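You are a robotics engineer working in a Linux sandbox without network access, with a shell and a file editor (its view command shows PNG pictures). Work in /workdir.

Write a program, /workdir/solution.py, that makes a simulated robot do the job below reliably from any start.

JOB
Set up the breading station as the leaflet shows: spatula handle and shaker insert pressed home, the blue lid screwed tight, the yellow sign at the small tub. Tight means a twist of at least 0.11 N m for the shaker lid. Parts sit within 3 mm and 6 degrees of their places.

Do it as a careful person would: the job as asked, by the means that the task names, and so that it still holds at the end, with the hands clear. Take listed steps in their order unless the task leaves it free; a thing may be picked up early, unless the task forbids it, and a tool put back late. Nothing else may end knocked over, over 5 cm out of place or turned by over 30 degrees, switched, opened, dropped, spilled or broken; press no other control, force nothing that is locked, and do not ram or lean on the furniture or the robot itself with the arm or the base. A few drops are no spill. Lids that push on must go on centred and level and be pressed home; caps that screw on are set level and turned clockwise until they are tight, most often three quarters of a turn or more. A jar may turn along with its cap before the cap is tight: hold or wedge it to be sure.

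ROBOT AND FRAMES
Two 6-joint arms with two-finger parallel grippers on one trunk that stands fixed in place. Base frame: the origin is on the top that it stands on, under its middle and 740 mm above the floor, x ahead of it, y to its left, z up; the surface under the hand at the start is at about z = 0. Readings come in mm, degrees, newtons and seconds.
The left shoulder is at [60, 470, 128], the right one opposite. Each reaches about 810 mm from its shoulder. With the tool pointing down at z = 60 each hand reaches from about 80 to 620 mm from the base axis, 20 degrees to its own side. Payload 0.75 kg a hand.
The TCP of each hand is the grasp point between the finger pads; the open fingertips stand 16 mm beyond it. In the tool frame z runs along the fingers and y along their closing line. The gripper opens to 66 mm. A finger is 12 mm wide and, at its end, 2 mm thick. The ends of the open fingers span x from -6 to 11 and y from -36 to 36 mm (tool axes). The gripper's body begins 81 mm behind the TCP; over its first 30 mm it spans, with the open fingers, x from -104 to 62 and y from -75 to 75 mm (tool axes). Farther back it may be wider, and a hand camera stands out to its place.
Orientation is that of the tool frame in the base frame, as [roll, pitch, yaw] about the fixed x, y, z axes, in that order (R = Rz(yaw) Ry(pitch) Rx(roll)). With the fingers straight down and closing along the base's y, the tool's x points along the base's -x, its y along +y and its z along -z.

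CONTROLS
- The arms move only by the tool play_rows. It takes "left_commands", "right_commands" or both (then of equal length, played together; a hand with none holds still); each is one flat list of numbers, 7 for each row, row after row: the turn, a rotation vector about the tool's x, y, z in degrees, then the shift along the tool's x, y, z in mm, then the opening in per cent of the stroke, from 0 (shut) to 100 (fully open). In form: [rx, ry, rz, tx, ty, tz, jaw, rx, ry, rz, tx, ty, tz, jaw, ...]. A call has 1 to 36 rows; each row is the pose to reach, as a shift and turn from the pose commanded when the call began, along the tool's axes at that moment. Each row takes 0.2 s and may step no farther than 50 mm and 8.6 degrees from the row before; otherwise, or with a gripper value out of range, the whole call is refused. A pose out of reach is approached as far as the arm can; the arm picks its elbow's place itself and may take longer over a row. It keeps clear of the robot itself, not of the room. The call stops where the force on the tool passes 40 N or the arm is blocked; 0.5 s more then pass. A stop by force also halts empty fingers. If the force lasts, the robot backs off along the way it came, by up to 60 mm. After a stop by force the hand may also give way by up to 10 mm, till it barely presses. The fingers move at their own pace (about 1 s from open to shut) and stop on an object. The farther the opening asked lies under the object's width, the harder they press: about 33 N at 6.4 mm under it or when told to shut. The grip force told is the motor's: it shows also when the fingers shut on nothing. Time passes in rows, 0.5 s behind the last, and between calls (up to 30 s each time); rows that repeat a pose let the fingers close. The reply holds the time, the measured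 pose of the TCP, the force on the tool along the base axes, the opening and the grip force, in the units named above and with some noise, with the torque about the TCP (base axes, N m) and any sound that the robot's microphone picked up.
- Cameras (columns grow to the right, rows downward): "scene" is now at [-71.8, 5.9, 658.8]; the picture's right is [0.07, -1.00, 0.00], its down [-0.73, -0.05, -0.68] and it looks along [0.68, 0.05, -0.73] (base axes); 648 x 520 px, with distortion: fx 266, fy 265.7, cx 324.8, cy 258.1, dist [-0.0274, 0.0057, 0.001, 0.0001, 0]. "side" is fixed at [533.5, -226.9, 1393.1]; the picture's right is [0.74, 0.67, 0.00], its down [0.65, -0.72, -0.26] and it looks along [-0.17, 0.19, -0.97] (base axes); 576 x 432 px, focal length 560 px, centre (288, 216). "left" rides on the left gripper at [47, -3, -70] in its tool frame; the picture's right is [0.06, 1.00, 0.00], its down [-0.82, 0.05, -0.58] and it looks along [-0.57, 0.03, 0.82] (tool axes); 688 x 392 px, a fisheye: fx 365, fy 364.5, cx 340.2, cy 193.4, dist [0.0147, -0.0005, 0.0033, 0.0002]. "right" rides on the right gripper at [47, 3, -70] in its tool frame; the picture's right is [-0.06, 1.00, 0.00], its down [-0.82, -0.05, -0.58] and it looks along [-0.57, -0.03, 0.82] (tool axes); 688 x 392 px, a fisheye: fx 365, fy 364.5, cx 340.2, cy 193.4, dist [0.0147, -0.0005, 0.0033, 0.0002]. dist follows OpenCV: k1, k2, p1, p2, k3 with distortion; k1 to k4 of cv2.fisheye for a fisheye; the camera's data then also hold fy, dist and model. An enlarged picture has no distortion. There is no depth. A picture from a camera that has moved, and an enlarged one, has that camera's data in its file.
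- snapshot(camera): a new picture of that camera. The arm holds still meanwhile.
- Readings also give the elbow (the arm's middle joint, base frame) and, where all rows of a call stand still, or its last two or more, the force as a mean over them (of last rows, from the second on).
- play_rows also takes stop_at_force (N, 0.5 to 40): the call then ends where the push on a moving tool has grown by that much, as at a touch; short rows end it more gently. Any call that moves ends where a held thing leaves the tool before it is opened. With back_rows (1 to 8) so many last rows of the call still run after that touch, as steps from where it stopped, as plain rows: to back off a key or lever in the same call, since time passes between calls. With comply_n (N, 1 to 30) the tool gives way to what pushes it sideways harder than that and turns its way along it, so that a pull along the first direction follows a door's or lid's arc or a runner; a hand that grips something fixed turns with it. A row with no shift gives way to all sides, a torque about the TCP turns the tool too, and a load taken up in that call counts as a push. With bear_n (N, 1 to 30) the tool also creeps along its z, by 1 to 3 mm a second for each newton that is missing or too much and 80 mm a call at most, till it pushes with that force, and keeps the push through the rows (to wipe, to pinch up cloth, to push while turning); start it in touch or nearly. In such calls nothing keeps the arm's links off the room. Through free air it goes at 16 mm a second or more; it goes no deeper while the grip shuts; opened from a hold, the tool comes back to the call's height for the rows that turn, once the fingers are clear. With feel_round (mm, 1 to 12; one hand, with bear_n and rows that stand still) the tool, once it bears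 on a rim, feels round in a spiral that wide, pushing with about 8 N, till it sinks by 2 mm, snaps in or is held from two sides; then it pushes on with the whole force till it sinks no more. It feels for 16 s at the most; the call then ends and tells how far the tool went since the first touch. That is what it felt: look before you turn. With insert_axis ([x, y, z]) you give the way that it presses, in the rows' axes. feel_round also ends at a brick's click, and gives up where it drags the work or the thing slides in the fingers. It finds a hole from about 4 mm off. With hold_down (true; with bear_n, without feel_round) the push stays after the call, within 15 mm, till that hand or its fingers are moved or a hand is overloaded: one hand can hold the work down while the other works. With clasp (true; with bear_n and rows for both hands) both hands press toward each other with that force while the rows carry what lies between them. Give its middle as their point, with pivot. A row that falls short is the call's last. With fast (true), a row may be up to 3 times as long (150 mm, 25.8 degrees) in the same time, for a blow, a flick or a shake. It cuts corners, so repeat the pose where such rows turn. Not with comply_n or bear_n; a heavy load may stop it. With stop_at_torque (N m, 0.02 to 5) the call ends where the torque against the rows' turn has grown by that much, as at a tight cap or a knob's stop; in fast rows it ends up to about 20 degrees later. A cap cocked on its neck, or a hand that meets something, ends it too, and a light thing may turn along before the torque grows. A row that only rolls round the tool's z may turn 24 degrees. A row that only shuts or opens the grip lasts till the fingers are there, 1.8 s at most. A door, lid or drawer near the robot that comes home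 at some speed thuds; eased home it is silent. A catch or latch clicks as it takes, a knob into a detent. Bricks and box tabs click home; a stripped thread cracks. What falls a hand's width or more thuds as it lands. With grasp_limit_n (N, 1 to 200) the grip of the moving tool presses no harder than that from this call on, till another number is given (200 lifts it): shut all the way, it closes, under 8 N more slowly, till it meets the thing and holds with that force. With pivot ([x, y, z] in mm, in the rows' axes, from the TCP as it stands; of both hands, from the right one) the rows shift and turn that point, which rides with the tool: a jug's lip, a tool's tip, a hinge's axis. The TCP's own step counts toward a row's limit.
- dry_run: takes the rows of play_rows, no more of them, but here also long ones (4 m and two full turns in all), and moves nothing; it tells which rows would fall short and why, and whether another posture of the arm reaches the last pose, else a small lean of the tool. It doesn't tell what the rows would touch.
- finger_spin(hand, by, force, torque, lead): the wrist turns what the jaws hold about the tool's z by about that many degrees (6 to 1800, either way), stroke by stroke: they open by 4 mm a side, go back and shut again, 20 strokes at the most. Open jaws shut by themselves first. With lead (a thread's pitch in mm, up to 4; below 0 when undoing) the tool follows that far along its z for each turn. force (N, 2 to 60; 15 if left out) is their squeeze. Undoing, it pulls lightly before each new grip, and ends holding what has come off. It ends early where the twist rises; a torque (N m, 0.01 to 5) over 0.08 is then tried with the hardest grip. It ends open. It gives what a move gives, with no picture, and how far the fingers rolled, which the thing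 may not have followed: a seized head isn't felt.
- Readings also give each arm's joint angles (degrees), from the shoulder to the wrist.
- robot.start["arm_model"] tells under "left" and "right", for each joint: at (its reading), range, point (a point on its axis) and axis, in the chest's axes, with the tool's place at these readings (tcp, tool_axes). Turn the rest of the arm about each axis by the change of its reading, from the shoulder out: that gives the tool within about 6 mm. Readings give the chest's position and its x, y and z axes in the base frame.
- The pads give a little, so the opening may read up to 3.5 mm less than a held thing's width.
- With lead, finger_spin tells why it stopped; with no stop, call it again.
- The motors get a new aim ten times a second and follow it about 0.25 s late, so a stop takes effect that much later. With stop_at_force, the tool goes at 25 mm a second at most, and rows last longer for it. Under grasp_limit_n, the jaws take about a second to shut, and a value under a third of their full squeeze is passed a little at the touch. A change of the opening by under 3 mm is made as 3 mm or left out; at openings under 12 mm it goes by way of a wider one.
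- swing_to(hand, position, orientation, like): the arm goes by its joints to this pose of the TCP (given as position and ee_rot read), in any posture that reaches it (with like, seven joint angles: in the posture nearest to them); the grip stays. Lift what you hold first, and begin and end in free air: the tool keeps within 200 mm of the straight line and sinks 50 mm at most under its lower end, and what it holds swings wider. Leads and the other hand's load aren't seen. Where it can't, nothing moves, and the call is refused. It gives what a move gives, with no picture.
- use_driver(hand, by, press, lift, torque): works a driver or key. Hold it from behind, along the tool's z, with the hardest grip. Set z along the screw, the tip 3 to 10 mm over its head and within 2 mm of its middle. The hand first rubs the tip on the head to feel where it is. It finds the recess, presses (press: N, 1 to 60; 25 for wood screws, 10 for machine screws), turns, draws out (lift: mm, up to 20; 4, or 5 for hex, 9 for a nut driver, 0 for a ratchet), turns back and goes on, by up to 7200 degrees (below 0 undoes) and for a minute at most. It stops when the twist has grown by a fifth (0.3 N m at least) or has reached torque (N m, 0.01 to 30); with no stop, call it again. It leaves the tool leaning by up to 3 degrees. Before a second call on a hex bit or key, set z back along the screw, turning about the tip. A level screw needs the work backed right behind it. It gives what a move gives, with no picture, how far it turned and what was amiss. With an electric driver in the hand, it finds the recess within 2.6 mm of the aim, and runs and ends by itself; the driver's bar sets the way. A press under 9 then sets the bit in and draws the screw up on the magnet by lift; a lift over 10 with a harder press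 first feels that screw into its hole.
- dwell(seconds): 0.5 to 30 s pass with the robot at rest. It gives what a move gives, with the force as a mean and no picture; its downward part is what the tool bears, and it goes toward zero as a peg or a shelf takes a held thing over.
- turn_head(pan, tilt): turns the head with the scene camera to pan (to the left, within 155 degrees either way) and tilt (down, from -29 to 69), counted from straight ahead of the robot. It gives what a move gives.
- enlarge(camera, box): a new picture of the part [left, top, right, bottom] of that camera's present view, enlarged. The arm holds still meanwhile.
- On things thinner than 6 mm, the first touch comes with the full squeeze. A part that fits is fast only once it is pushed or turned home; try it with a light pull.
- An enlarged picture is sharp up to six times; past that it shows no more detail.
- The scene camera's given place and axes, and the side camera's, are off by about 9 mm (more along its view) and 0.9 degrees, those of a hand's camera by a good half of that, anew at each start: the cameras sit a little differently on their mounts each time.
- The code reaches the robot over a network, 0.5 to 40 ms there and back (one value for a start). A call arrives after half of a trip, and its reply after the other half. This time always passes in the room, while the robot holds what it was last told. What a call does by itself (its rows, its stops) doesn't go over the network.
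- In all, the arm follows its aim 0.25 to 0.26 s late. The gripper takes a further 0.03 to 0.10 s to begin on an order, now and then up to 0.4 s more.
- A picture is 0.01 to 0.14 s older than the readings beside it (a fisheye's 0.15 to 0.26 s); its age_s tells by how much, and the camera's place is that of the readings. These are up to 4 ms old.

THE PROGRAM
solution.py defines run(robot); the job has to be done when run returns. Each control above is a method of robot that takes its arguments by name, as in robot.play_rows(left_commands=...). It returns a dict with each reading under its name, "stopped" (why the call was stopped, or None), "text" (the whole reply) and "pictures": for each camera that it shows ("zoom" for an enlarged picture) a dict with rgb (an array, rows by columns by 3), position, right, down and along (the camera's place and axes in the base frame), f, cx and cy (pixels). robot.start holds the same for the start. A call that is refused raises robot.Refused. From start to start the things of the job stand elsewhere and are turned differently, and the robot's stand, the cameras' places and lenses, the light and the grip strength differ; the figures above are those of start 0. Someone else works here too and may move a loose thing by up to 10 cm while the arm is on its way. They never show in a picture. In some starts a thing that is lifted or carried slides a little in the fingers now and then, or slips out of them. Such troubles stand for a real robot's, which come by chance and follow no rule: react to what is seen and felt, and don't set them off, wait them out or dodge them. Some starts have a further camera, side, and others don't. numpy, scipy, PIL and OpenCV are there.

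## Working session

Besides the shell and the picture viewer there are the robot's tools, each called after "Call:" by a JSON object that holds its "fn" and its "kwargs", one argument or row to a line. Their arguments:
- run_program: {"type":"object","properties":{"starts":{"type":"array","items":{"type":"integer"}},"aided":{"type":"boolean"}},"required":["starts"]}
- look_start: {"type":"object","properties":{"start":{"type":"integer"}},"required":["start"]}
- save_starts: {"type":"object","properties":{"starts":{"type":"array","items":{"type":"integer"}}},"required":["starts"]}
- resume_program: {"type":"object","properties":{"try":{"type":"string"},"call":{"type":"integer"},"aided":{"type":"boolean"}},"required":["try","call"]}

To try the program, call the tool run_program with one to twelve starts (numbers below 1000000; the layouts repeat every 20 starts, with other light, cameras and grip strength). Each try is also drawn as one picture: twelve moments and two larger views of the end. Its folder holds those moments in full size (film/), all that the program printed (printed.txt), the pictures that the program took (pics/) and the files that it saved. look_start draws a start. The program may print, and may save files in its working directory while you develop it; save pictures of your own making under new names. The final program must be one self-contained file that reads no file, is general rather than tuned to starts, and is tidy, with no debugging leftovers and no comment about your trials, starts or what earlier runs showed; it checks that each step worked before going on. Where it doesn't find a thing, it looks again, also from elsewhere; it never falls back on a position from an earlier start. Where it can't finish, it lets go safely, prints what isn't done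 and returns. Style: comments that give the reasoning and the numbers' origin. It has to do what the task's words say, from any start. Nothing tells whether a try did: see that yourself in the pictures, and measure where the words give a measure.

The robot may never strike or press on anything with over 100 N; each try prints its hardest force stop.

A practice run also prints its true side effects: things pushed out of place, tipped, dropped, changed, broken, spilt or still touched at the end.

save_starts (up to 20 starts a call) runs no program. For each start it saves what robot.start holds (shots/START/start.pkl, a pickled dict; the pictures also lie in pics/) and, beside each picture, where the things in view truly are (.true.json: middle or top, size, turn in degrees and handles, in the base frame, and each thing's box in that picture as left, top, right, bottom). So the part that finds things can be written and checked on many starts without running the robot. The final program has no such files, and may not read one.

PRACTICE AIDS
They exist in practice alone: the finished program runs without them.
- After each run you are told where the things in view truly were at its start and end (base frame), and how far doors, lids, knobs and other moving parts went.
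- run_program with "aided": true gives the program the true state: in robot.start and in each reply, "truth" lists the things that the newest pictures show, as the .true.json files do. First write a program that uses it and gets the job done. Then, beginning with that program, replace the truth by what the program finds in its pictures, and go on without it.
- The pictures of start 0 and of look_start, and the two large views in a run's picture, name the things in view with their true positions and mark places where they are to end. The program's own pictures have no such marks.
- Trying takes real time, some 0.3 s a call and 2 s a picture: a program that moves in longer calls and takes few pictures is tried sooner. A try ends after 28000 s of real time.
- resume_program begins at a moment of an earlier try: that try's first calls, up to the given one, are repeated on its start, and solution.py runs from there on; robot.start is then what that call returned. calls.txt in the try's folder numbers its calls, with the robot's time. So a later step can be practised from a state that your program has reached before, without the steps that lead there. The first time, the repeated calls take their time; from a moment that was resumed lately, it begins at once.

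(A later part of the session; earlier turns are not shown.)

```bash
cd /workdir && cat src/d_vision.py src/e_belief.py
```

```text
# ---------------------------------------------------------------------------------------------
# Vision: a shape's edges are laid over a picture and moved till they lie on the picture's edges.
# ---------------------------------------------------------------------------------------------

class Lens:
    def __init__(self, data):
        axes = np.c_[data["right"], data["down"], data["along"]]
        self.stated = pose(data["position"], Rotation.from_matrix(axes).as_matrix())
        self.focal = np.array([data["f"], data.get("fy", data["f"])])
        self.centre = np.array([data["cx"], data["cy"]]) - 0.5  # array indices count from a pixel's middle
        self.model, self.dist = data.get("model"), data.get("dist")
        self.size = np.array(data["rgb"].shape[1::-1])

    def project(self, points):
        """Pixels of points given in the camera's axes."""
        x, y, z = points[..., 0], points[..., 1], points[..., 2]
        if self.model == "fisheye":
            radius = np.sqrt(x * x + y * y) + 1e-9
            angle = np.arctan2(radius, z)
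            square = np.minimum(angle * angle, 2.0)
            k = [float(v) for v in self.dist]
            scale = angle * (1 + square * (k[0] + square * (k[1] + square * (k[2] + square * k[3])))) / radius
            x, y = x * scale, y * scale
        else:
            z = np.maximum(z, 1.0)
            x, y = x / z, y / z
            if self.model == "radial":
                k1, k2, p1, p2 = (float(v) for v in self.dist[:4])
                square = x * x + y * y
                scale = 1 + square * (k1 + square * k2)
                x, y = (x * scale + 2 * p1 * x * y + p2 * (square + 2 * x * x),
                        y * scale + 2 * p2 * x * y + p1 * (square + 2 * y * y))
        return np.stack([x * float(self.focal[0]) + float(self.centre[0]), y * float(self.focal[1]) + float(self.centre[1])], -1)

    def inside(self, pixels, margin=3):
        return ((pixels >= margin) & (pixels <= self.size - 1 - margin)).all(-1)


class Picture(Lens):
    BINS = 8  # directions in which edges are told apart

    def __init__(self, data):
        super().__init__(data)
        self.rgb = data["rgb"]  #DBG
        # Logarithms make an edge equally strong in light and in shade; the offset keeps the grain of dark parts down.
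        red, green, blue = cv2.split(np.log(cv2.GaussianBlur(data["rgb"].astype(np.float32), (0, 0), 0.9) + 25))
        self.colour = cv2.merge([(red + green + blue) / 3, 1.2 * (red - green), 1.2 * ((red + green) / 2 - blue)])
        self.slopes = [cv2.Sobel(self.colour, cv2.CV_32F, *order, scale=0.125) for order in ((1, 0), (0, 1))]
        self.grain = max(float(np.median(np.linalg.norm(self.slopes[0][::3, ::3], axis=2))), 0.002)
        self.maps = {}

    def likeness(self, strength):
        """0 to 1: how far a colour slope stands out of the grain."""
        return strength ** 2 / (strength ** 2 + (3 * self.grain + 0.004) ** 2)

    def edge_map(self, cell):
        """For each direction, how much of an edge lies within about one cell (a power of two, in pixels)."""
        if cell not in self.maps:
            if cell == 1:
                dx, dy = self.slopes
                xx, xy, yy = (cv2.transform(a * b, np.ones((1, 3), np.float32)) for a, b in ((dx, dx), (dx, dy), (dy, dy)))
                layers = []
                for k in range(self.BINS):
                    angle = 2 * np.pi * k / self.BINS
                    lead = (xx - yy) * float(np.cos(angle)) + xy * float(2 * np.sin(angle))
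                    aligned = np.maximum(lead, 0) / (xx + yy + 1e-9)
                    layers.append((self.likeness(np.sqrt(xx + yy)) * aligned ** 3 * 255).astype(np.uint8))
                peaks = np.array(layers)
            else:
                self.edge_map(cell // 2)
                finer = self.maps[cell // 2][0]
                finer = np.pad(finer, ((0, 0), (0, finer.shape[1] % 2), (0, finer.shape[2] % 2)))
                peaks = np.maximum(np.maximum(finer[:, ::2, ::2], finer[:, 1::2, ::2]),
                                   np.maximum(finer[:, ::2, 1::2], finer[:, 1::2, 1::2]))
            soft = np.array([cv2.GaussianBlur(layer, (3, 3), 0.7) for layer in peaks])
            # The border stands for all that lies outside the picture: neither for nor against a match.
            self.maps[cell] = peaks, np.pad(soft, ((0, 0), (1, 1), (1, 1)), constant_values=int(soft.mean()) + 25)
        return self.maps[cell][1]

    def edginess(self, pixels, ways, cell):
        """0 to 1 for each pixel: whether an edge that runs its way lies within about one cell."""
        layers = self.edge_map(cell)
        _, rows, columns = layers.shape
        layer = np.rint(np.arctan2(ways[..., 0], -ways[..., 1]) * (self.BINS / np.pi)).astype(np.int32) % self.BINS
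        column = np.clip((pixels[..., 0] + 0.5) / cell + 1, 0, columns - 1).astype(np.int32)
        row = np.clip((pixels[..., 1] + 0.5) / cell + 1, 0, rows - 1).astype(np.int32)
        return layers.take((layer * rows + row) * columns + column) / np.float32(255)

    def sample(self, image, pixels):
        pixels = pixels.astype(np.float32)
        return cv2.remap(image, pixels[..., 0], pixels[..., 1], cv2.INTER_LINEAR, borderMode=cv2.BORDER_REPLICATE)

    def tinted(self, tint):
        """0 to 1 for each pixel: how near it is to a colour. Shade and glare change a colour's strength most."""
        whiten = np.linalg.inv(root_of(np.diag([0.09, 0.13]) ** 2 + 0.05 * np.outer(tint, tint)))
        off = cv2.transform(self.colour, np.c_[np.zeros(2), whiten, -whiten @ tint])
        return np.exp(-0.5 * (off[..., 0] ** 2 + off[..., 1] ** 2))

    def nearest_edges(self, pixels, normals, reach):
        """For each pixel, the offset along its normal of the best edge within reach, and that edge's likeness."""
        steps = np.arange(-np.ceil(reach) - 1, np.ceil(reach) + 1.1, 0.5)
        line = pixels[:, None] + steps[:, None] * normals[:, None]
        along = normals[:, None, ::-1] * [1, -1]
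        dx, dy = (sum(self.sample(slope, line + k * along) for k in (-2, 0, 2)) / 3 for slope in self.slopes)
        across = np.linalg.norm(dx * normals[:, None, :1] + dy * normals[:, None, 1:], axis=2)
        sideways = np.linalg.norm(dx * along[..., :1] + dy * along[..., 1:], axis=2)
        middle, before, after = across[:, 1:-1], across[:, :-2], across[:, 2:]
        peak = (middle >= before) & (middle > after) & (sideways[:, 1:-1] < 0.7 * middle)
        merit = peak * self.likeness(middle) * middle ** 0.4 * np.exp(-(steps[1:-1] / reach) ** 2 * 1.5)
        rows, best = np.arange(len(pixels)), merit.argmax(1)
        a, b, c = before[rows, best], middle[rows, best], after[rows, best]
        offsets = steps[1:-1][best] + 0.25 * np.clip((c - a) / np.maximum(2 * b - a - c, 1e-9), -1, 1)
        return offsets, peak[rows, best] * self.likeness(b)


def hidden(points, faces):
    """Which points (camera axes) lie behind one of the faces."""
    rays = unit(points).astype(np.float32)
    normal = unit(np.cross(faces[:, 2] - faces[:, 0], faces[:, 3] - faces[:, 1]))
    height = np.einsum("ij,ij->i", normal, faces[:, 0])
    # Only faces turned to the camera and near the points' line of sight can matter.
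    sight = unit(rays.mean(0))
    middles = unit(faces.mean(1))
    spans = np.arccos(np.clip(np.einsum("ijk,ik->ij", unit(faces), middles).min(1), -1, 1))
    near = np.arccos(np.clip(middles @ sight, -1, 1)) < spans + np.arccos(np.clip((rays @ sight).min(), -1, 1))
    keep = near & (height < 0)
    faces, normal, height = faces[keep], normal[keep].astype(np.float32), height[keep].astype(np.float32)
    # The point is brought 0.8 mm nearer, so that the faces it lies on do not hide it.
    behind = (points - 0.8 * rays).astype(np.float32) @ normal.T < height
    for k in range(4):
        behind &= rays @ np.cross(faces[:, k], faces[:, (k + 1) % 4]).T.astype(np.float32) <= 0
    return behind.any(1)


class Outline:
    """Points on those edges of a shape that a camera sees; poses are the shape's in the camera's axes."""

    def __init__(self, picture, shape, place, screens, count=260, margin=3):
        self.picture = picture
        ends = apply(place, shape.edges)
        facing = np.einsum("ijk,ik->ij", shape.normals @ place[:3, :3].T, unit(ends.mean(1))) < 0
        trust = np.where(facing.all(1), shape.trust[:, 1], shape.trust[:, 0]) * facing.any(1)
        # Candidates lie evenly along the edges, about a millimetre apart; they are thinned out in the picture.
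        length = np.linalg.norm(ends[:, 1] - ends[:, 0], axis=1) * (trust > 0)
        run = np.cumsum(length)
        marks = (np.arange(1200) + 0.5) * run[-1] / 1200
        edge = np.minimum(np.searchsorted(run, marks), len(run) - 1)
        share = 1 - (run[edge] - marks) / np.maximum(length[edge], 1e-9)
        way = shape.edges[edge, 1] - shape.edges[edge, 0]
        self.points, self.ways, self.trust = shape.edges[edge, 0] + way * share[:, None], unit(way), trust[edge]
        self.outward = unit(shape.normals[edge].sum(1))
        local = apply(place, self.points)
        pixels = picture.project(local)
        extent = np.linalg.norm(picture.project(apply(place, self.points + self.ways * 0.1)) - pixels, axis=1) * run[-1] / 120
        extent *= picture.inside(pixels, margin) & (local[:, 2] > 15)
        self.keep(self.spread(extent, 2 * count))
        if len(self.points):
            faces = screens if shape.milky else np.concatenate([apply(place, shape.faces), screens])
            self.keep(np.flatnonzero(~hidden(apply(place, self.points), faces)))
        self.keep(self.spread(np.full(len(self.points), 3.0), count))

    @staticmethod
    def spread(extent, count):
        """Indices of at most count points, at least 3 pixels apart."""
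        run = np.cumsum(extent)
        if not len(run) or run[-1] < 3:
            return np.zeros(0, int)
        return np.unique(np.searchsorted(run, np.arange(1.5, run[-1], max(3.0, run[-1] / count))))

    def keep(self, index):
        for name in ("points", "ways", "trust", "outward"):
            setattr(self, name, getattr(self, name)[index])

    def lay(self, place):
        """Pixels, their normals, and how far each moves along its normal per mm and degree of the shape."""
        local = apply(place, self.points)
        pixels = self.picture.project(local)
        slope = np.stack([self.picture.project(local + axis * 0.01) - pixels for axis in np.eye(3)], -1) * 100
        way = unit(np.einsum("ijk,ik->ij", slope, self.ways @ place[:3, :3].T))
        normals = way[:, ::-1] * [1, -1]
        pull = np.einsum("ij,ijk->ik", normals, slope)
        return pixels, normals, np.c_[pull, np.radians(np.cross(local - place[:3, 3], pull))]

    def weigh(self, place, covariance):
        """Points that alone fix some way of moving, like those on a slot's short ends, count for more."""
        moves = self.lay(place)[2] @ root_of(covariance)
        leverage = np.einsum("ij,ji->i", moves, np.linalg.solve((moves.T * self.trust) @ moves / len(moves) + np.eye(6), moves.T))
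        self.worth = self.trust * np.clip((leverage + 0.01) / (np.median(leverage) + 0.01), 0.5, 5.0) ** 0.8
        self.worth /= self.worth.sum()

    def scores(self, place, steps, cell):
        """How well the outline lies on the picture's edges after each of many steps."""
        both = (np.r_[self.points, self.points + self.ways] @ place[:3, :3].T).astype(np.float32)
        count, out = len(self.points), []
        for part in np.array_split(steps, len(steps) // 400 + 1):
            turns = Rotation.from_rotvec(part[:, 3:], degrees=True).as_matrix().astype(np.float32)
            pixels = self.picture.project(both @ turns.transpose(0, 2, 1) + (place[:3, 3] + part[:, None, :3]).astype(np.float32))
            out.append(self.picture.edginess(pixels[:, :count], pixels[:, count:] - pixels[:, :count], cell) @ self.worth)
        return np.concatenate(out)

    def slid_scores(self, place, shifts, cell, every=1):
        """The same for shifts alone, which is quicker, and from every so many points."""
        local = apply(place, self.points[::every])
        ways = self.picture.project(local + self.ways[::every] @ place[:3, :3].T) - self.picture.project(local)
        pixels = self.picture.project(local.astype(np.float32) + shifts[:, None].astype(np.float32))
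        return self.picture.edginess(pixels, ways, cell) @ self.trust[::every] / self.trust[::every].sum()


def root_of(covariance):
    values, vectors = np.linalg.eigh(covariance)
    return vectors * np.sqrt(np.maximum(values, 1e-10))


def search(picture, shape, place, covariance, screens, keep, effort=6000):
    """Steps from the expected pose at which the shape may lie, best first.
    The ways in which the pose is uncertain are tried from coarse to fine."""
    outline = Outline(picture, shape, place, screens, count=160, margin=-20)
    if len(outline.points) < 12:
        return []
    outline.weigh(place, covariance)
    root = root_of(covariance)
    moves = outline.lay(place)[2] @ root
    _, spread, axes = np.linalg.svd(moves / np.sqrt(len(moves)), full_matrices=False)
    spread = np.maximum(spread, 1e-3)  # pixels per standard deviation
    if spread[0] < 1.2:
        return [np.zeros(6)]
    root = root @ axes.T
    cell = 1
    while cell < 16 and np.prod(np.maximum(5 * spread / cell, 1)) > effort:
        cell *= 2
    random = np.random.default_rng(0)
    count = int(np.clip(1.5 * np.prod(np.maximum(5 * spread / cell, 1)), 150, 5 * effort))
    tries = random.uniform(-1, 1, (count, 6)) * np.where(spread > cell / 4, 3.0, 0.0)
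    tries[0] = 0

    def best(tries, cell, number):
        score = outline.scores(place, tries @ root.T, cell) - 0.004 * (tries ** 2).sum(1)
        order, chosen = np.argsort(-score)[:600], []
        while len(order) and len(chosen) < number:
            chosen.append(order[0])
            order = order[np.linalg.norm((tries[order] - tries[order[0]]) * spread, axis=1) > cell + 0.5]
        return tries[chosen], score[chosen]

    tries, score = best(tries, cell, 30)
    for cell in [c for c in (16, 8, 4, 2, 1) if c <= cell] + [1]:
        jitter = random.normal(size=(len(tries), 50, 6)) * np.minimum(0.6 * cell / spread, 0.8)
        jitter[:, 0] = 0
        tries, score = best((tries[:, None] + jitter).reshape(-1, 6), cell, 10 + cell)
    return [root @ t for t, s in zip(tries[:keep], score[:keep]) if s > score[0] - 0.12]


class Match:
    """A shape drawn onto a picture's edges from a first guess (Gauss-Newton, held by the prior)."""

    def __init__(self, picture, shape, place, covariance, screens, step):
        prior = np.linalg.inv(covariance + 1e-8 * np.eye(6))
        self.step, self.quality, self.merit, self.count = step, 0.0, -1.0, 0
        for reaches in ((4.0, 3.0), (2.5, 2.0, 2.0)):
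            outline = Outline(picture, shape, moved(place, self.step), screens)
            if len(outline.points) < 12:
                return
            for reach in reaches:
                pixels, normals, moves = outline.lay(moved(place, self.step))
                offsets, likeness = picture.nearest_edges(pixels, normals, reach)
                # An edge is good to 0.4 pixel, the shapes to 0.15 mm; neighbours err alike, so all count as 40 at most.
                scatter = np.hypot(0.4, 0.15 * np.linalg.norm(moves[:, :3], axis=1))
                # The shape may be 0.35 mm thicker or thinner along each axis, which must not pass for distance or turn.
                swell = 0.35 * (moves[:, :3] @ moved(place, self.step)[:3, :3]) * outline.outward
                left = offsets
                for _ in range(4):
                    agree = 1 / (1 + (left / np.maximum(scatter, reach / 3)) ** 2) ** 2
                    weight = outline.trust * likeness * agree / scatter ** 2 * min(0.4, 40 / len(moves))
                    swelling = np.linalg.solve((swell.T * weight) @ swell + np.eye(3), swell.T * weight)
                    weighed = moves.T * weight - (moves.T * weight) @ swell @ swelling
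                    self.information, pull = weighed @ moves, weighed @ offsets
                    change = np.linalg.solve(self.information + prior, pull - prior @ self.step)
                    left = offsets - moves @ change
                    left = left - swell @ (swelling @ left)
                self.evidence = pull + self.information @ self.step
                self.step = self.step + change
        self.outline, self.offsets, self.weight = outline, left, weight
        fits = likeness * np.exp(-0.5 * (self.offsets / (scatter + 0.5)) ** 2)
        self.count = len(moves)
        outline.weigh(place, covariance)
        self.quality = float(fits @ outline.worth)
        self.surprise = float(self.step @ prior @ self.step)
        self.merit = self.quality - 0.004 * self.surprise


def match(picture, shape, place, covariance, screens, keep=4):
    """The best match of a shape near its expected pose, or None if too little of it is in view."""
    found = [Match(picture, shape, place, covariance, screens, step)
             for step in search(picture, shape, place, covariance, screens, keep)]
    best = max(found, key=lambda m: m.merit, default=None)
    return best if best is not None and best.merit > -1 else None


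# ---------------------------------------------------------------------------------------------
# Belief: one Kalman filter over the cameras' mounts, the arms' errors and the things' poses.
# Every picture so also calibrates the arm that took it or that shows in it.
# ---------------------------------------------------------------------------------------------

def scatter_of(*deviations):
    return np.diag(np.square(np.array(deviations, float)))


class Frame:
    """A pose in a parent's axes; its errors are a shift and a turn in those axes."""
    size = 6

    def __init__(self, parent, local):
        self.parent, self.local = parent, local

    def slope(self):
        return np.eye(6)

    def correct(self, step):
        self.local = moved(self.local, step)


class Linkage:
    """The tool in the axes of its arm's foot; its errors are the joints' zeros and two links' lengths."""
    size = 8

    def __init__(self, parent, kinematics):
        self.parent, self.true = parent, copy.copy(kinematics)
        self.reading, self.zeros = np.zeros(6), np.zeros(6)

    @property
    def joints(self):
        return self.reading + self.zeros

    @property
    def local(self):
        return self.true.tool(self.joints)

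    def slope(self):
        links = unit(np.diff(self.true.chain(self.joints)[1][1:4], axis=0))
        return np.c_[self.true.jacobian(self.joints), np.r_[links.T, np.zeros((3, 2))]]

    def correct(self, step):
        self.zeros = self.zeros + step[:6]
        self.true.upper += step[6]
        self.true.fore += step[7]


class Belief:
    def __init__(self):
        self.frames, self.slots, self.covariance = {}, {}, np.zeros((0, 0))

    def put(self, name, frame, scatter):
        """Enters a frame whose errors have nothing to do with any others."""
        if name not in self.slots:
            self.slots[name] = slice(len(self.covariance), len(self.covariance) + frame.size)
            self.covariance = np.pad(self.covariance, (0, frame.size))
        slot = self.slots[name]
        self.covariance[slot], self.covariance[:, slot] = 0, 0
        self.covariance[slot, slot], self.frames[name] = scatter, frame

    def forget(self, name):
        del self.frames[name]

    def loosen(self, name, scatter):
        self.covariance[self.slots[name], self.slots[name]] += scatter

    def pose(self, name):
        return np.eye(4) if name is None else self.pose(self.frames[name].parent) @ self.frames[name].local

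    def traced(self, name):
        """A frame's pose, and how it depends on all the errors."""
        if name is None:
            return np.eye(4), np.zeros((6, len(self.covariance)))
        frame = self.frames[name]
        parent, slope = self.traced(frame.parent)
        own = parent @ frame.local
        slope = carried(own[:3, 3] - parent[:3, 3]) @ slope
        slope[:, self.slots[name]] += in_axes(parent) @ frame.slope()
        return own, slope

    def relative(self, name, base):
        """The same for one frame as seen from another."""
        (own, slope), (other, other_slope) = self.traced(name), self.traced(base)
        return inverse(other) @ own, in_axes(other).T @ (slope - carried(own[:3, 3] - other[:3, 3]) @ other_slope)

    def scatter(self, name, base):
        slope = self.relative(name, base)[1]
        return slope @ self.covariance @ slope.T

    def hang(self, name, parent):
        """Lets a frame ride with another parent from now on, keeping what is known of it."""
        local, slope = self.relative(name, parent)
        change = np.eye(len(self.covariance))
        change[self.slots[name]] = slope
        self.covariance, self.frames[name] = change @ self.covariance @ change.T, Frame(parent, local)

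    def learn(self, slope, scatter, information, evidence):
        """Takes in a measurement of a relative pose that had the given slope and was expected with that scatter."""
        gain = self.covariance @ slope.T @ np.linalg.inv(np.eye(6) + information @ scatter)
        for name, frame in self.frames.items():
            frame.correct(gain[self.slots[name]] @ evidence)
        shrunk = self.covariance - gain @ information @ slope @ self.covariance
        self.covariance = (shrunk + shrunk.T) / 2

    def assume(self, name, base, expected, scatter):
        """Takes in what is known without looking, such as that a thing stands on the table."""
        local, slope = self.relative(name, base)
        information = np.linalg.inv(scatter)
        self.learn(slope, slope @ self.covariance @ slope.T, information, information @ difference(local, expected))

    def rides_on(self, name, parent):
        return name is not None and (name == parent or self.rides_on(self.frames[name].parent, parent))

    def things(self):
        return [name for name in THINGS if name in self.frames]

    def blocks(self, names):
        return np.concatenate([np.zeros((0, 8, 3))] + [apply(self.pose(name), THINGS[name].blocks) for name in names])
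```

```bash
cd /workdir && cat src/f_arm.py src/g_sight.py
```

```text
# ---------------------------------------------------------------------------------------------
# The arms. "Joints" are always the true angles; the readings lack the zeros that the belief finds.
# ---------------------------------------------------------------------------------------------

class Trouble(Exception):
    """A step did not go as planned."""


class Arm:
    def __init__(self, cell, name):
        self.cell, self.name, self.camera = cell, name, name + " camera"
        start, belief = cell.robot.start, cell.belief
        self.model = Kinematics(start["arm_model"][name], np.array(start["chest position"]))
        self.linkage = Linkage(name + " foot", self.model)
        self.take(start)
        self.mount = inverse(self.reading) @ Lens(start["pictures"][name]).stated
        # Spreads of the errors of foot, joint zeros, link lengths and camera mount, as calibrations of both arms gave them.
        foot, axes = carried(-self.model.shoulder), in_axes(self.mount)
        belief.put(name + " foot", Frame(None, np.eye(4)), foot @ scatter_of(3, 3, 3, 0.45, 0.45, 0.45) @ foot.T)
        belief.put(name, self.linkage, scatter_of(1.1, 1.1, 1.1, 2.4, 1.4, 2.4, 1.3, 1.3))
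        belief.put(self.camera, Frame(name, self.mount), axes @ scatter_of(3, 3, 5.5, 0.36, 0.36, 0.36) @ axes.T)
        self.heading, self.jaw, self.grasp, self.held_at = np.zeros(6), self.opening, None, 0.0
        self.command = self.command_for(self.joints, self.heading)

    def take(self, reply):
        angles = Rotation.from_euler("xyz", reply[self.name + "_ee_rot"], degrees=True)
        self.reading = pose(reply[self.name + "_position"], angles.as_matrix())
        self.linkage.reading = self.model.joints(self.reading)
        self.opening = reply[self.name + "_grip_width"]

    @property
    def joints(self):
        return self.linkage.joints

    @property
    def tool(self):
        return self.cell.belief.pose(self.name)

    @property
    def load(self):
        return next((name for name in THINGS if name in self.cell.belief.frames and self.cell.belief.frames[name].parent == self.name), None)

    def tool_at(self, joints):
        return self.cell.belief.pose(self.linkage.parent) @ self.linkage.true.tool(joints)

    def joints_for(self, tool):
        return self.linkage.true.joints(inverse(self.cell.belief.pose(self.linkage.parent)) @ tool)

    def within(self, tool, span):
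        """Whether the wrist would be no farther than this from the shoulder."""
        return np.linalg.norm(tool[:3, 3] - tool[:3, 2] * self.model.hand - self.model.shoulder) < span

    def strain(self, joints):
        """0 in an easy posture, rising toward a straight or folded elbow, a straight wrist or a joint's end."""
        reading = joints - self.linkage.zeros
        spare = np.minimum(reading - self.model.limits[:, 0], self.model.limits[:, 1] - reading).min()
        shares = np.array([(70 - reading[2]) / 36, (reading[2] - 135) / 20, (40 - reading[4]) / 22, (25 - spare) / 19])
        return np.inf if shares.max() > 1 else 3 * (np.maximum(shares, 0) ** 2).sum()

    def blocks(self, joints, opening):
        """The fingers' blocks, and those of the gripper's body and the two links."""
        tool, points, axes = self.linkage.true.chain(joints)
        links = [beam(points[k], points[k + 1], axes[1], 80, 90) for k in (1, 2)]
        foot = self.cell.belief.pose(self.linkage.parent)
        return apply(foot @ tool, finger_blocks(round(opening))), apply(foot, np.r_[apply(tool, BODY), links])

    def command_for(self, joints, heading):
        """What the motors must be told so that the joints come to rest here after moving in the given directions.
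        They sag in proportion to the moment arms of upper arm, forearm and hand (in m), and friction holds them
        back by a band; both were fitted to readings of slow moves."""
        tool, points, axes = self.model.chain(joints)
        masses = np.array([points[1:3].mean(0), points[2:4].mean(0), apply(tool, [-8, 0, -110])])
        beyond = np.arange(6)[:, None] < [2, 4, 6]
        moment = (np.einsum("ijk,ik->ij", np.cross(masses - points[:, None], -Z), axes) * beyond).sum(1) / 1000
        band = np.array([0.22, 0.18 + 0.57 * abs(moment[1]), 0.5, 0.12, 0.1, 0.3])
        return joints - self.linkage.zeros - moment * [0, 1.24, 1.38, 3.2, 4.1, -4.0] + band * heading

    def play(self, commands, **options):
        start = inverse(self.model.tool(self.command))
        steps = [start @ self.model.tool(command) for command in commands]
        rows = [np.r_[turn_of(step), step[:3, 3], np.clip(100 * self.jaw / STROKE, 0, 100)] for step in steps]
        reply = self.cell.call("play_rows", **{self.name + "_commands": np.ravel(rows).tolist()}, **options)
        stopped = reply["stopped"] or next((key for key in reply if "out of reach" in key), None)
        # After a stop the motors just hold the arm where it is.
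        self.command = self.command_for(self.joints, 0.0) if stopped else commands[-1]
        self.cell.check_loads()
        return stopped

    def spaced(self, stations, step, angle=7.0):
        """Joint angles from the first station (left out) to the last, with the tool's steps within the limits."""
        out = []
        for a, b in zip(stations, stations[1:]):
            rates = np.array([self.model.jacobian(a + (b - a) * share) @ (b - a) for share in (0, 0.25, 0.5, 0.75, 1)])
            count = 1.05 * (np.linalg.norm(rates.reshape(-1, 2, 3), axis=2) / [step, angle]).max()
            out += list(np.linspace(a, b, int(count) + 2)[1:])
        return out

    def follow(self, stations, step=40.0, touching=False, **options):
        """Runs through joint stations at step mm a row. Returns why it was stopped, or None."""
        path = self.spaced([self.joints] + list(stations), step, min(7.0, step / 2))
        while path:
            # The rows of one call are all counted from its start, so an error in the command grows with the way.
            before, start, commands = self.joints, self.tool, [self.command]
            at = before
            while path and len(commands) < 25 and np.linalg.norm(difference(start, self.tool_at(at))[3:]) < 125:
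                self.heading = np.where(np.abs(path[0] - at) > 0.01, np.sign(path[0] - at), self.heading)
                at = path.pop(0)
                commands += self.spaced([commands[-1], self.command_for(at, self.heading)], 49.0, 8.3)
            stopped = self.play(commands[1:], **options)
            note(f"         lag {difference(self.tool_at(at), self.tool).round(1)}")  #DBG
            if stopped:
                return stopped
            if not touching:
                # In free air the tool ends within 8 mm of its aim 99 times in 100.
                if np.linalg.norm(difference(self.tool_at(at), self.tool)[:3]) > 10:
                    self.ease()
                    return "it lags"
                self.resync(np.abs(self.joints - before) > 0.15)
        return None

    def resync(self, sliding=True):
        """A joint that has just slid lies at the edge of its band, and any other within it; that tells the command."""
        ahead, behind = self.command_for(self.joints, 1.5), self.command_for(self.joints, -1.5)
        self.command = np.where(sliding, self.command_for(self.joints, self.heading), np.clip(self.command, behind, ahead))

    def line(self, goal, start=None):
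        """Joint stations along a straight way of the tool."""
        start = self.tool if start is None else start
        count = int(np.linalg.norm(goal[:3, 3] - start[:3, 3]) / 25) + 1
        return [self.joints_for(between(start, goal, (k + 1) / count)) for k in range(count)]

    def nudge(self, shift, point):
        """A fine shift, in free air, of a point that rides with the tool. The wrist's joints stick and slip by half a
        degree, so only the three big joints move."""
        rates = carried(point - self.tool[:3, 3]) @ self.linkage.true.jacobian(self.joints)
        before, change = self.joints, np.r_[np.linalg.solve(rates[:3, :3], shift), 0, 0, 0]
        moving = np.abs(change) > 0.04
        # A joint that turns back overshoots if it is given its whole band at once.
        heading = np.sign(change) * np.where(np.sign(change) == self.heading, 1.0, 0.75)
        goal = np.where(moving, self.command_for(before + change, heading), self.command)
        if self.play(self.spaced([self.command, goal], 5.0) + [goal]):
            raise Trouble(f"the {self.name} hand met something")
        went = (self.joints - before) * np.sign(change)
        note(f"         nudge {change[:3].round(2)} went {went[:3].round(2)} rev {(moving & (np.sign(change) != self.heading))[:3].astype(int)}")  #DBG
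        sliding = moving & (went > 0.07)
        self.heading = np.where(sliding, np.sign(change), self.heading)
        self.resync(sliding)

    def settle_at(self, goal, tolerance, point):
        """Brings a point (tool axes) to where it lies with the tool at goal, within a tolerance across and one in height."""
        for _ in range(6):
            at = apply(self.tool, point)
            miss = apply(goal, point) - at
            note(f"      settle {self.name} {miss.round(1)} turn {difference(self.tool, goal)[3:].round(1)}")  #DBG
            if np.linalg.norm(miss / np.repeat(tolerance, (2, 1))) < 1:
                break
            self.nudge(0.85 * miss, at)

    def downward(self):
        """Straight down as the rows must give it: in the axes of the commanded tool, which lacks the joints' zeros."""
        down = np.r_[-self.cell.belief.pose(self.linkage.parent)[2, :3], 0, 0, 0]
        rates = self.model.jacobian(self.joints - self.linkage.zeros) @ np.linalg.solve(self.linkage.true.jacobian(self.joints), down)
        return (unit(rates[:3]) @ self.model.tool(self.command)[:3, :3]).tolist()

    def bear(self, force, rows=5, **options):
        """Presses straight down with a force; the push stays till it is eased."""
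        return self.play([self.command] * rows, bear_n=force, insert_axis=self.downward(), **options)

    def ease(self):
        """Takes all push off the tool, which would else spring on by up to 25 mm when the fingers open.
        The robot does that itself at a stop, so the hand creeps down to the lightest touch."""
        down = np.linalg.solve(self.linkage.true.jacobian(self.joints), np.r_[-Z, 0, 0, 0])
        before = self.joints
        if not self.play([self.command + down * way for way in np.arange(1, 9) * 0.8], stop_at_force=0.5):
            self.heading = np.sign(down)
            self.resync((self.joints - before) * self.heading > 0.15)

    def grip(self, opening, **options):
        self.jaw = opening
        self.play([self.command] * 2, **options)


# ---------------------------------------------------------------------------------------------
# Sight: taking pictures, following known things in them, and seeking things that are not known.
# ---------------------------------------------------------------------------------------------

GOOD_MATCH = 0.45  # true matches reach 0.5 to 0.9, chance ones stay under 0.4
SUPPORTS = {"board": BOARD_TOP, "utensil tray": TRAY_FLOOR, "tub tray": TRAY_FLOOR}
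FURNITURE = (*SUPPORTS, "leaflet")
SIGNS = ("yellow sign", "orange sign")
IN_STANDS = ("spatula head", "spatula handle", *SIGNS)  # these may lean a little
WORK_MIDDLE = np.array([400.0, 0, 0])  # of the table's part that the arms reach


class Cell:
    """The robot with its belief."""

    def __init__(self, robot):
        self.robot, self.belief, self.at_rest, self.sounds = robot, Belief(), True, ""
        self.doubtful = set()  # things that are no longer where the belief has them
        self.arms = {name: Arm(self, name) for name in ("left", "right")}
        self.lenses = {name: Lens(robot.start["pictures"][name]) for name in ("scene", "left", "right")}
        self.belief.put("head", Frame(None, self.lenses["scene"].stated), np.zeros((6, 6)))
        self.belief.put("scene camera", Frame("head", np.eye(4)), scatter_of(6, 6, 10, 0.7, 0.7, 0.7))

    def call(self, control, **arguments):
        reply = getattr(self.robot, control)(**arguments)
        for arm in self.arms.values():
            before = arm.linkage.reading
            arm.take(reply)
            # What the error model leaves out grows with the way that the joints have gone.
            way = np.abs(arm.linkage.reading - before).sum()
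            self.belief.loosen(arm.name, way / 100 * scatter_of(0.04, 0.04, 0.04, 0.08, 0.08, 0.08, 0, 0))
        self.at_rest = control == "dwell"
        self.sounds += str(reply.get("heard", ""))
        return reply

    def check_loads(self):
        """Fingers that have shut farther than on their load have lost it."""
        for arm in self.arms.values():
            name = arm.load
            if name and arm.opening < max(arm.held_at - 4, arm.held_at / 2):
                self.belief.hang(name, None)
                self.doubtful.add(name)
                raise Trouble(f"the {name} slipped out of the fingers")

    def other(self, arm):
        return self.arms["left" if arm.name == "right" else "right"]

    def picture(self, camera, around=None):
        """A picture, enlarged about some points if they are given; its pose is the belief's frame "view"."""
        if not self.at_rest:
            self.call("dwell", seconds=0.5)  # the arm still creeps by half a millimetre when a move returns
            self.check_loads()
        box = None if around is None else self.box(camera, around)
        if box is None:
            picture = Picture(self.robot.snapshot(camera=camera)["pictures"][camera])
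        else:
            picture = Picture(self.robot.enlarge(camera=camera, box=box)["pictures"]["zoom"])
        if camera == "scene" and box is None:
            self.belief.frames["head"].local = picture.stated
        nominal = self.belief.pose("head") if camera == "scene" else self.arms[camera].reading @ self.arms[camera].mount
        aim = pose(rotation=(inverse(nominal) @ picture.stated)[:3, :3])
        shake = (0.05, 0.01) if camera == "scene" else (0.25, 0.07)
        self.belief.put("view", Frame(camera + " camera", aim), scatter_of(*np.repeat(shake, 3)))
        note_picture(self, camera, picture)  #DBG
        return picture

    def box(self, camera, points):
        lens, local = self.lenses[camera], apply(inverse(self.belief.pose(camera + " camera")), points)
        pixels = lens.project(local)
        half = np.maximum(np.ptp(pixels, axis=0) / 2 + 6, lens.size.min() / 12)
        if local[:, 2].min() < 20 or half.max() > 0.45 * lens.size.min():
            return None
        middle = np.clip((pixels.min(0) + pixels.max(0)) / 2, half, lens.size - half)
        return np.r_[middle - half, middle + half].tolist()

    def corners(self, name, margin=0.0):
        thing = THINGS[name]
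        return apply(self.belief.pose(name), thing.corners + margin * np.sign(thing.corners - thing.middle))

    def screens(self, but, behind):
        """Faces of all that may hide something, but for one thing or pair of fingers and the arm behind the camera."""
        faces = [apply(self.belief.pose(name), THINGS[name].shape.faces) for name in self.belief.things()
                 if name != but and name not in self.doubtful]
        for arm in self.arms.values():
            if arm.name != but:
                faces.append(apply(arm.tool, finger_shape(arm.opening).faces))
            if arm is not behind:
                faces.append(faces_of(arm.blocks(arm.joints, arm.opening)[1]))
        return np.concatenate(faces)

    def screens_in_view(self, but):
        behind = next((arm for arm in self.arms.values() if self.belief.rides_on("view", arm.name)), None)
        return apply(inverse(self.belief.pose("view")), self.screens(but, behind))

    def fit(self, picture, name, narrow=False):
        """Matches a thing, or a hand's fingers, near where the belief has it. Returns the match and what learn needs."""
        shape = finger_shape(self.arms[name].opening) if name in self.arms else THINGS[name].shape
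        place, slope = self.belief.relative(name, "view")
        # No shape is exact, so each view of it has a small error of its own.
        own = (0.35, 0.4) if name in self.arms else (1.2, 0.3) if name in (*STANDS, "leaflet") else (0.15, 0.12)
        scatter = slope @ self.belief.covariance @ slope.T + scatter_of(*np.repeat(own, 3))
        if narrow:
            found = Match(picture, shape, place, scatter, self.screens_in_view(name), np.zeros(6))
        else:
            found = match(picture, shape, place, scatter, self.screens_in_view(name))
        note_match(self, picture, name, found, place)  #DBG
        return found, slope, scatter

    def observe(self, picture, name, least=GOOD_MATCH):
        """Learns from a thing in a picture. True if it is there, False if it is not, None if the picture cannot tell."""
        found, slope, scatter = self.fit(picture, name)
        if found is None or found.count < 25:
            return None
        if found.merit < least - 0.01 or found.surprise > 40:
            return False
        self.belief.learn(slope, scatter, found.information, found.evidence)
        return True

    def look(self, camera, names, around=None):
        picture = self.picture(camera, around)
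        return {name: self.observe(picture, name) for name in names if name in self.belief.frames}

    def is_over(self, support, points):
        if support not in self.belief.frames:
            return np.zeros(len(points), bool)
        return (np.abs(apply(inverse(self.belief.pose(support)), points)[:, :2]) < THINGS[support].high[:2]).all(1)

    def support_at(self, point):
        return next((name for name in SUPPORTS if self.is_over(name, point[None])[0]), None)

    def ground(self, points):
        """Height of the table, tray or board at some points."""
        return np.max([level * self.is_over(name, points) for name, level in SUPPORTS.items()], axis=0)

    def candidates(self, picture, name, middle, radius, rest):
        """Poses within a circle of the table, turned about the vertical from a resting pose, where a thing's colour and
        outline fit the picture. Each comes with its score and with the coarseness of the grid that was tried."""
        thing, view = THINGS[name], inverse(self.belief.pose("view"))
        corners = apply(rest, thing.corners)
        rest = shifted(rest, -np.r_[corners.mean(0)[:2], corners[:, 2].min()])
        pixel = apply(view, np.r_[middle[:2], 0])[2] / picture.focal[0]
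        cell = int(2 ** np.clip(np.round(np.log2(np.sort(thing.high - thing.low)[1] / pixel / 16)), 1, 4))
        pitch = cell * pixel
        ticks = np.arange(-radius, radius + 1, pitch)
        grid = np.array(np.meshgrid(ticks, ticks, 0)).reshape(3, -1).T
        grid = grid[np.linalg.norm(grid, axis=1) <= radius] + np.r_[middle[:2], 0]
        ground = self.ground(grid)
        if name in FURNITURE:
            grid = grid[(ground == 0) & (np.abs(grid[:, 0] - WORK_MIDDLE[0]) < 300)]
        else:
            grid[:, 2] = ground
        grid = grid[picture.inside(picture.project(apply(view, grid + apply(rest, thing.middle))))]
        if name in TINTS and len(grid):
            spots = apply(rest, thing.middle + np.outer([-0.3, 0, 0.3], Z) * thing.high[2])
            pixels = picture.project(apply(view, grid[:, None] + spots))
            tint = cv2.blur(picture.tinted(TINTS[name]), (3 * cell,) * 2 if name in FURNITURE else (3, 3))
            grid = grid[tint[tuple(np.clip(pixels, 0, picture.size - 1).astype(int).T[::-1])].max(0) > 0.3]
        period = thing.period if tilt_of(rest) < 1 else 360
        turns = int(np.radians(period) * np.linalg.norm(np.ptp(corners, axis=0)[:2]) / 2.5 / pitch) + 1
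        found = []
        for yaw in np.arange(turns if len(grid) else 0) * period / turns:
            turned, anchor = pose(rotation=Z * yaw) @ rest, np.median(grid, axis=0)
            place = view @ shifted(turned, anchor)
            outline = Outline(picture, thing.shape, place, np.zeros((0, 4, 3)), count=120, margin=-500)
            if len(outline.points) < 12:
                continue
            shifts = (grid - anchor) @ view[:3, :3].T
            better = np.argsort(-outline.slid_scores(place, shifts, cell, every=4))[:100 + len(grid) // 20]
            scores = outline.slid_scores(place, shifts[better], cell)
            found += [(scores[k], shifted(turned, grid[better[k]]), (pitch, period / turns)) for k in np.argsort(-scores)[:12]]
        return found

    def seek(self, picture, name, middle, radius, rests=(np.eye(4),), tries=4):
        """The best pose for a thing in a picture as (quality, pose), or None. The belief is left as it was."""
        found = sorted((c for rest in rests for c in self.candidates(picture, name, middle, radius, rest)), key=lambda c: -c[0])
        tried, best = [], None
        for score, guess, (pitch, step) in found:
            corners = apply(guess, THINGS[name].corners)
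            if any(np.linalg.norm(corners - other, axis=1).max() < 3 * pitch for other in tried) or self.taken(name, guess, 1.5 * pitch):
                continue
            if len(tried) == tries or (best and score < 0.75 * found[0][0]):
                break
            tried.append(corners)
            fit = self.try_at(picture, name, guess, pitch, step)
            note(f"      seek {name} {guess[:3, 3].round()} {yaw_of(guess):.0f} {score:.2f} -> {fit[0]:.2f}")  #DBG
            if fit[0] > (best[0] if best else GOOD_MATCH):
                best = fit
        return best

    def try_at(self, picture, name, guess, shift, yaw):
        """Quality and pose of a thing's best match near a guess that may be off by some shift and yaw."""
        known, view = self.belief.traced("view")
        # The guess takes up the camera's error across the table, but not that of its height and tilt.
        slope = np.diag([0, 0, 1, 1, 1, 0]) @ carried(guess[:3, 3] - known[:3, 3]) @ view
        scatter = slope @ self.belief.covariance @ slope.T + scatter_of(0.7 * shift, 0.7 * shift, 1, 1, 1, 0.7 * yaw + 0.1)
        place = inverse(known) @ guess
        fit = match(picture, THINGS[name].shape, place, in_axes(known).T @ scatter @ in_axes(known), self.screens_in_view(name), keep=1)
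        return (0.0, guess) if fit is None or fit.count < 25 else (fit.quality, known @ moved(place, fit.step))

    def colour_at(self, picture, name, place):
        """0 to 1: how far the picture has a thing's colour where its upper half would be."""
        spots = apply(inverse(self.belief.pose("view")) @ place, np.outer([0.6, 0.7, 0.8, 0.9], Z) * THINGS[name].high[2])
        return float(picture.sample(picture.tinted(TINTS[name]), picture.project(spots)[None]).mean())

    def taken(self, name, place, slack):
        """Whether a thing at this pose would lie in another one; trays, board and leaflet don't share any ground."""
        if name in FURNITURE:
            others = [apply(self.belief.pose(other), THINGS[other].corners * [1, 1, 50]) for other in self.belief.things()
                      if other != name and other in FURNITURE]
            return bool(others) and least_gap(apply(place, THINGS[name].corners * [1, 1, 50])[None], np.array(others)) < -10 - slack
        others = self.belief.blocks([other for other in self.belief.things() if other not in (name, *SUPPORTS, *self.doubtful)])
        return len(others) > 0 and least_gap(apply(place, THINGS[name].blocks), others) < -4 - slack

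    def enter(self, picture, name, place):
        """Puts a thing that was found into the belief, as well known as the picture shows it and resting on its ground."""
        view = self.belief.pose("view")
        self.belief.put(name, Frame("view", inverse(view) @ place), scatter_of(8, 8, 15, 2, 2, 2))
        found, slope, scatter = self.fit(picture, name, narrow=True)
        if found.count:
            self.belief.learn(slope, scatter, found.information, found.evidence)
        self.belief.hang(name, None)
        place = self.belief.pose(name)
        up = np.argmax(np.abs(place[2, :3]))
        level = pose(rotation=np.degrees(np.cross(place[:3, up] * np.sign(place[2, up]), Z)))[:3, :3] @ place[:3, :3]
        height = (0 if name in FURNITURE else self.ground(place[None, :3, 3])[0]) - (THINGS[name].corners @ level[2]).min()
        play = (0.2, 0.05, 0.05) if name in FURNITURE else (0.6, 1.5, 1.5) if name in IN_STANDS else (0.6, 0.3, 0.3)
        self.belief.assume(name, None, pose(np.r_[place[:2, 3], height], level), scatter_of(1e3, 1e3, *play, 1e3))
        if name not in FURNITURE:
            self.belief.hang(name, self.support_at(place[:3, 3]))
        note(f"   enter {name} {self.belief.pose(name)[:3, 3].round(1)} {yaw_of(self.belief.pose(name)):.1f}")  #DBG
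```

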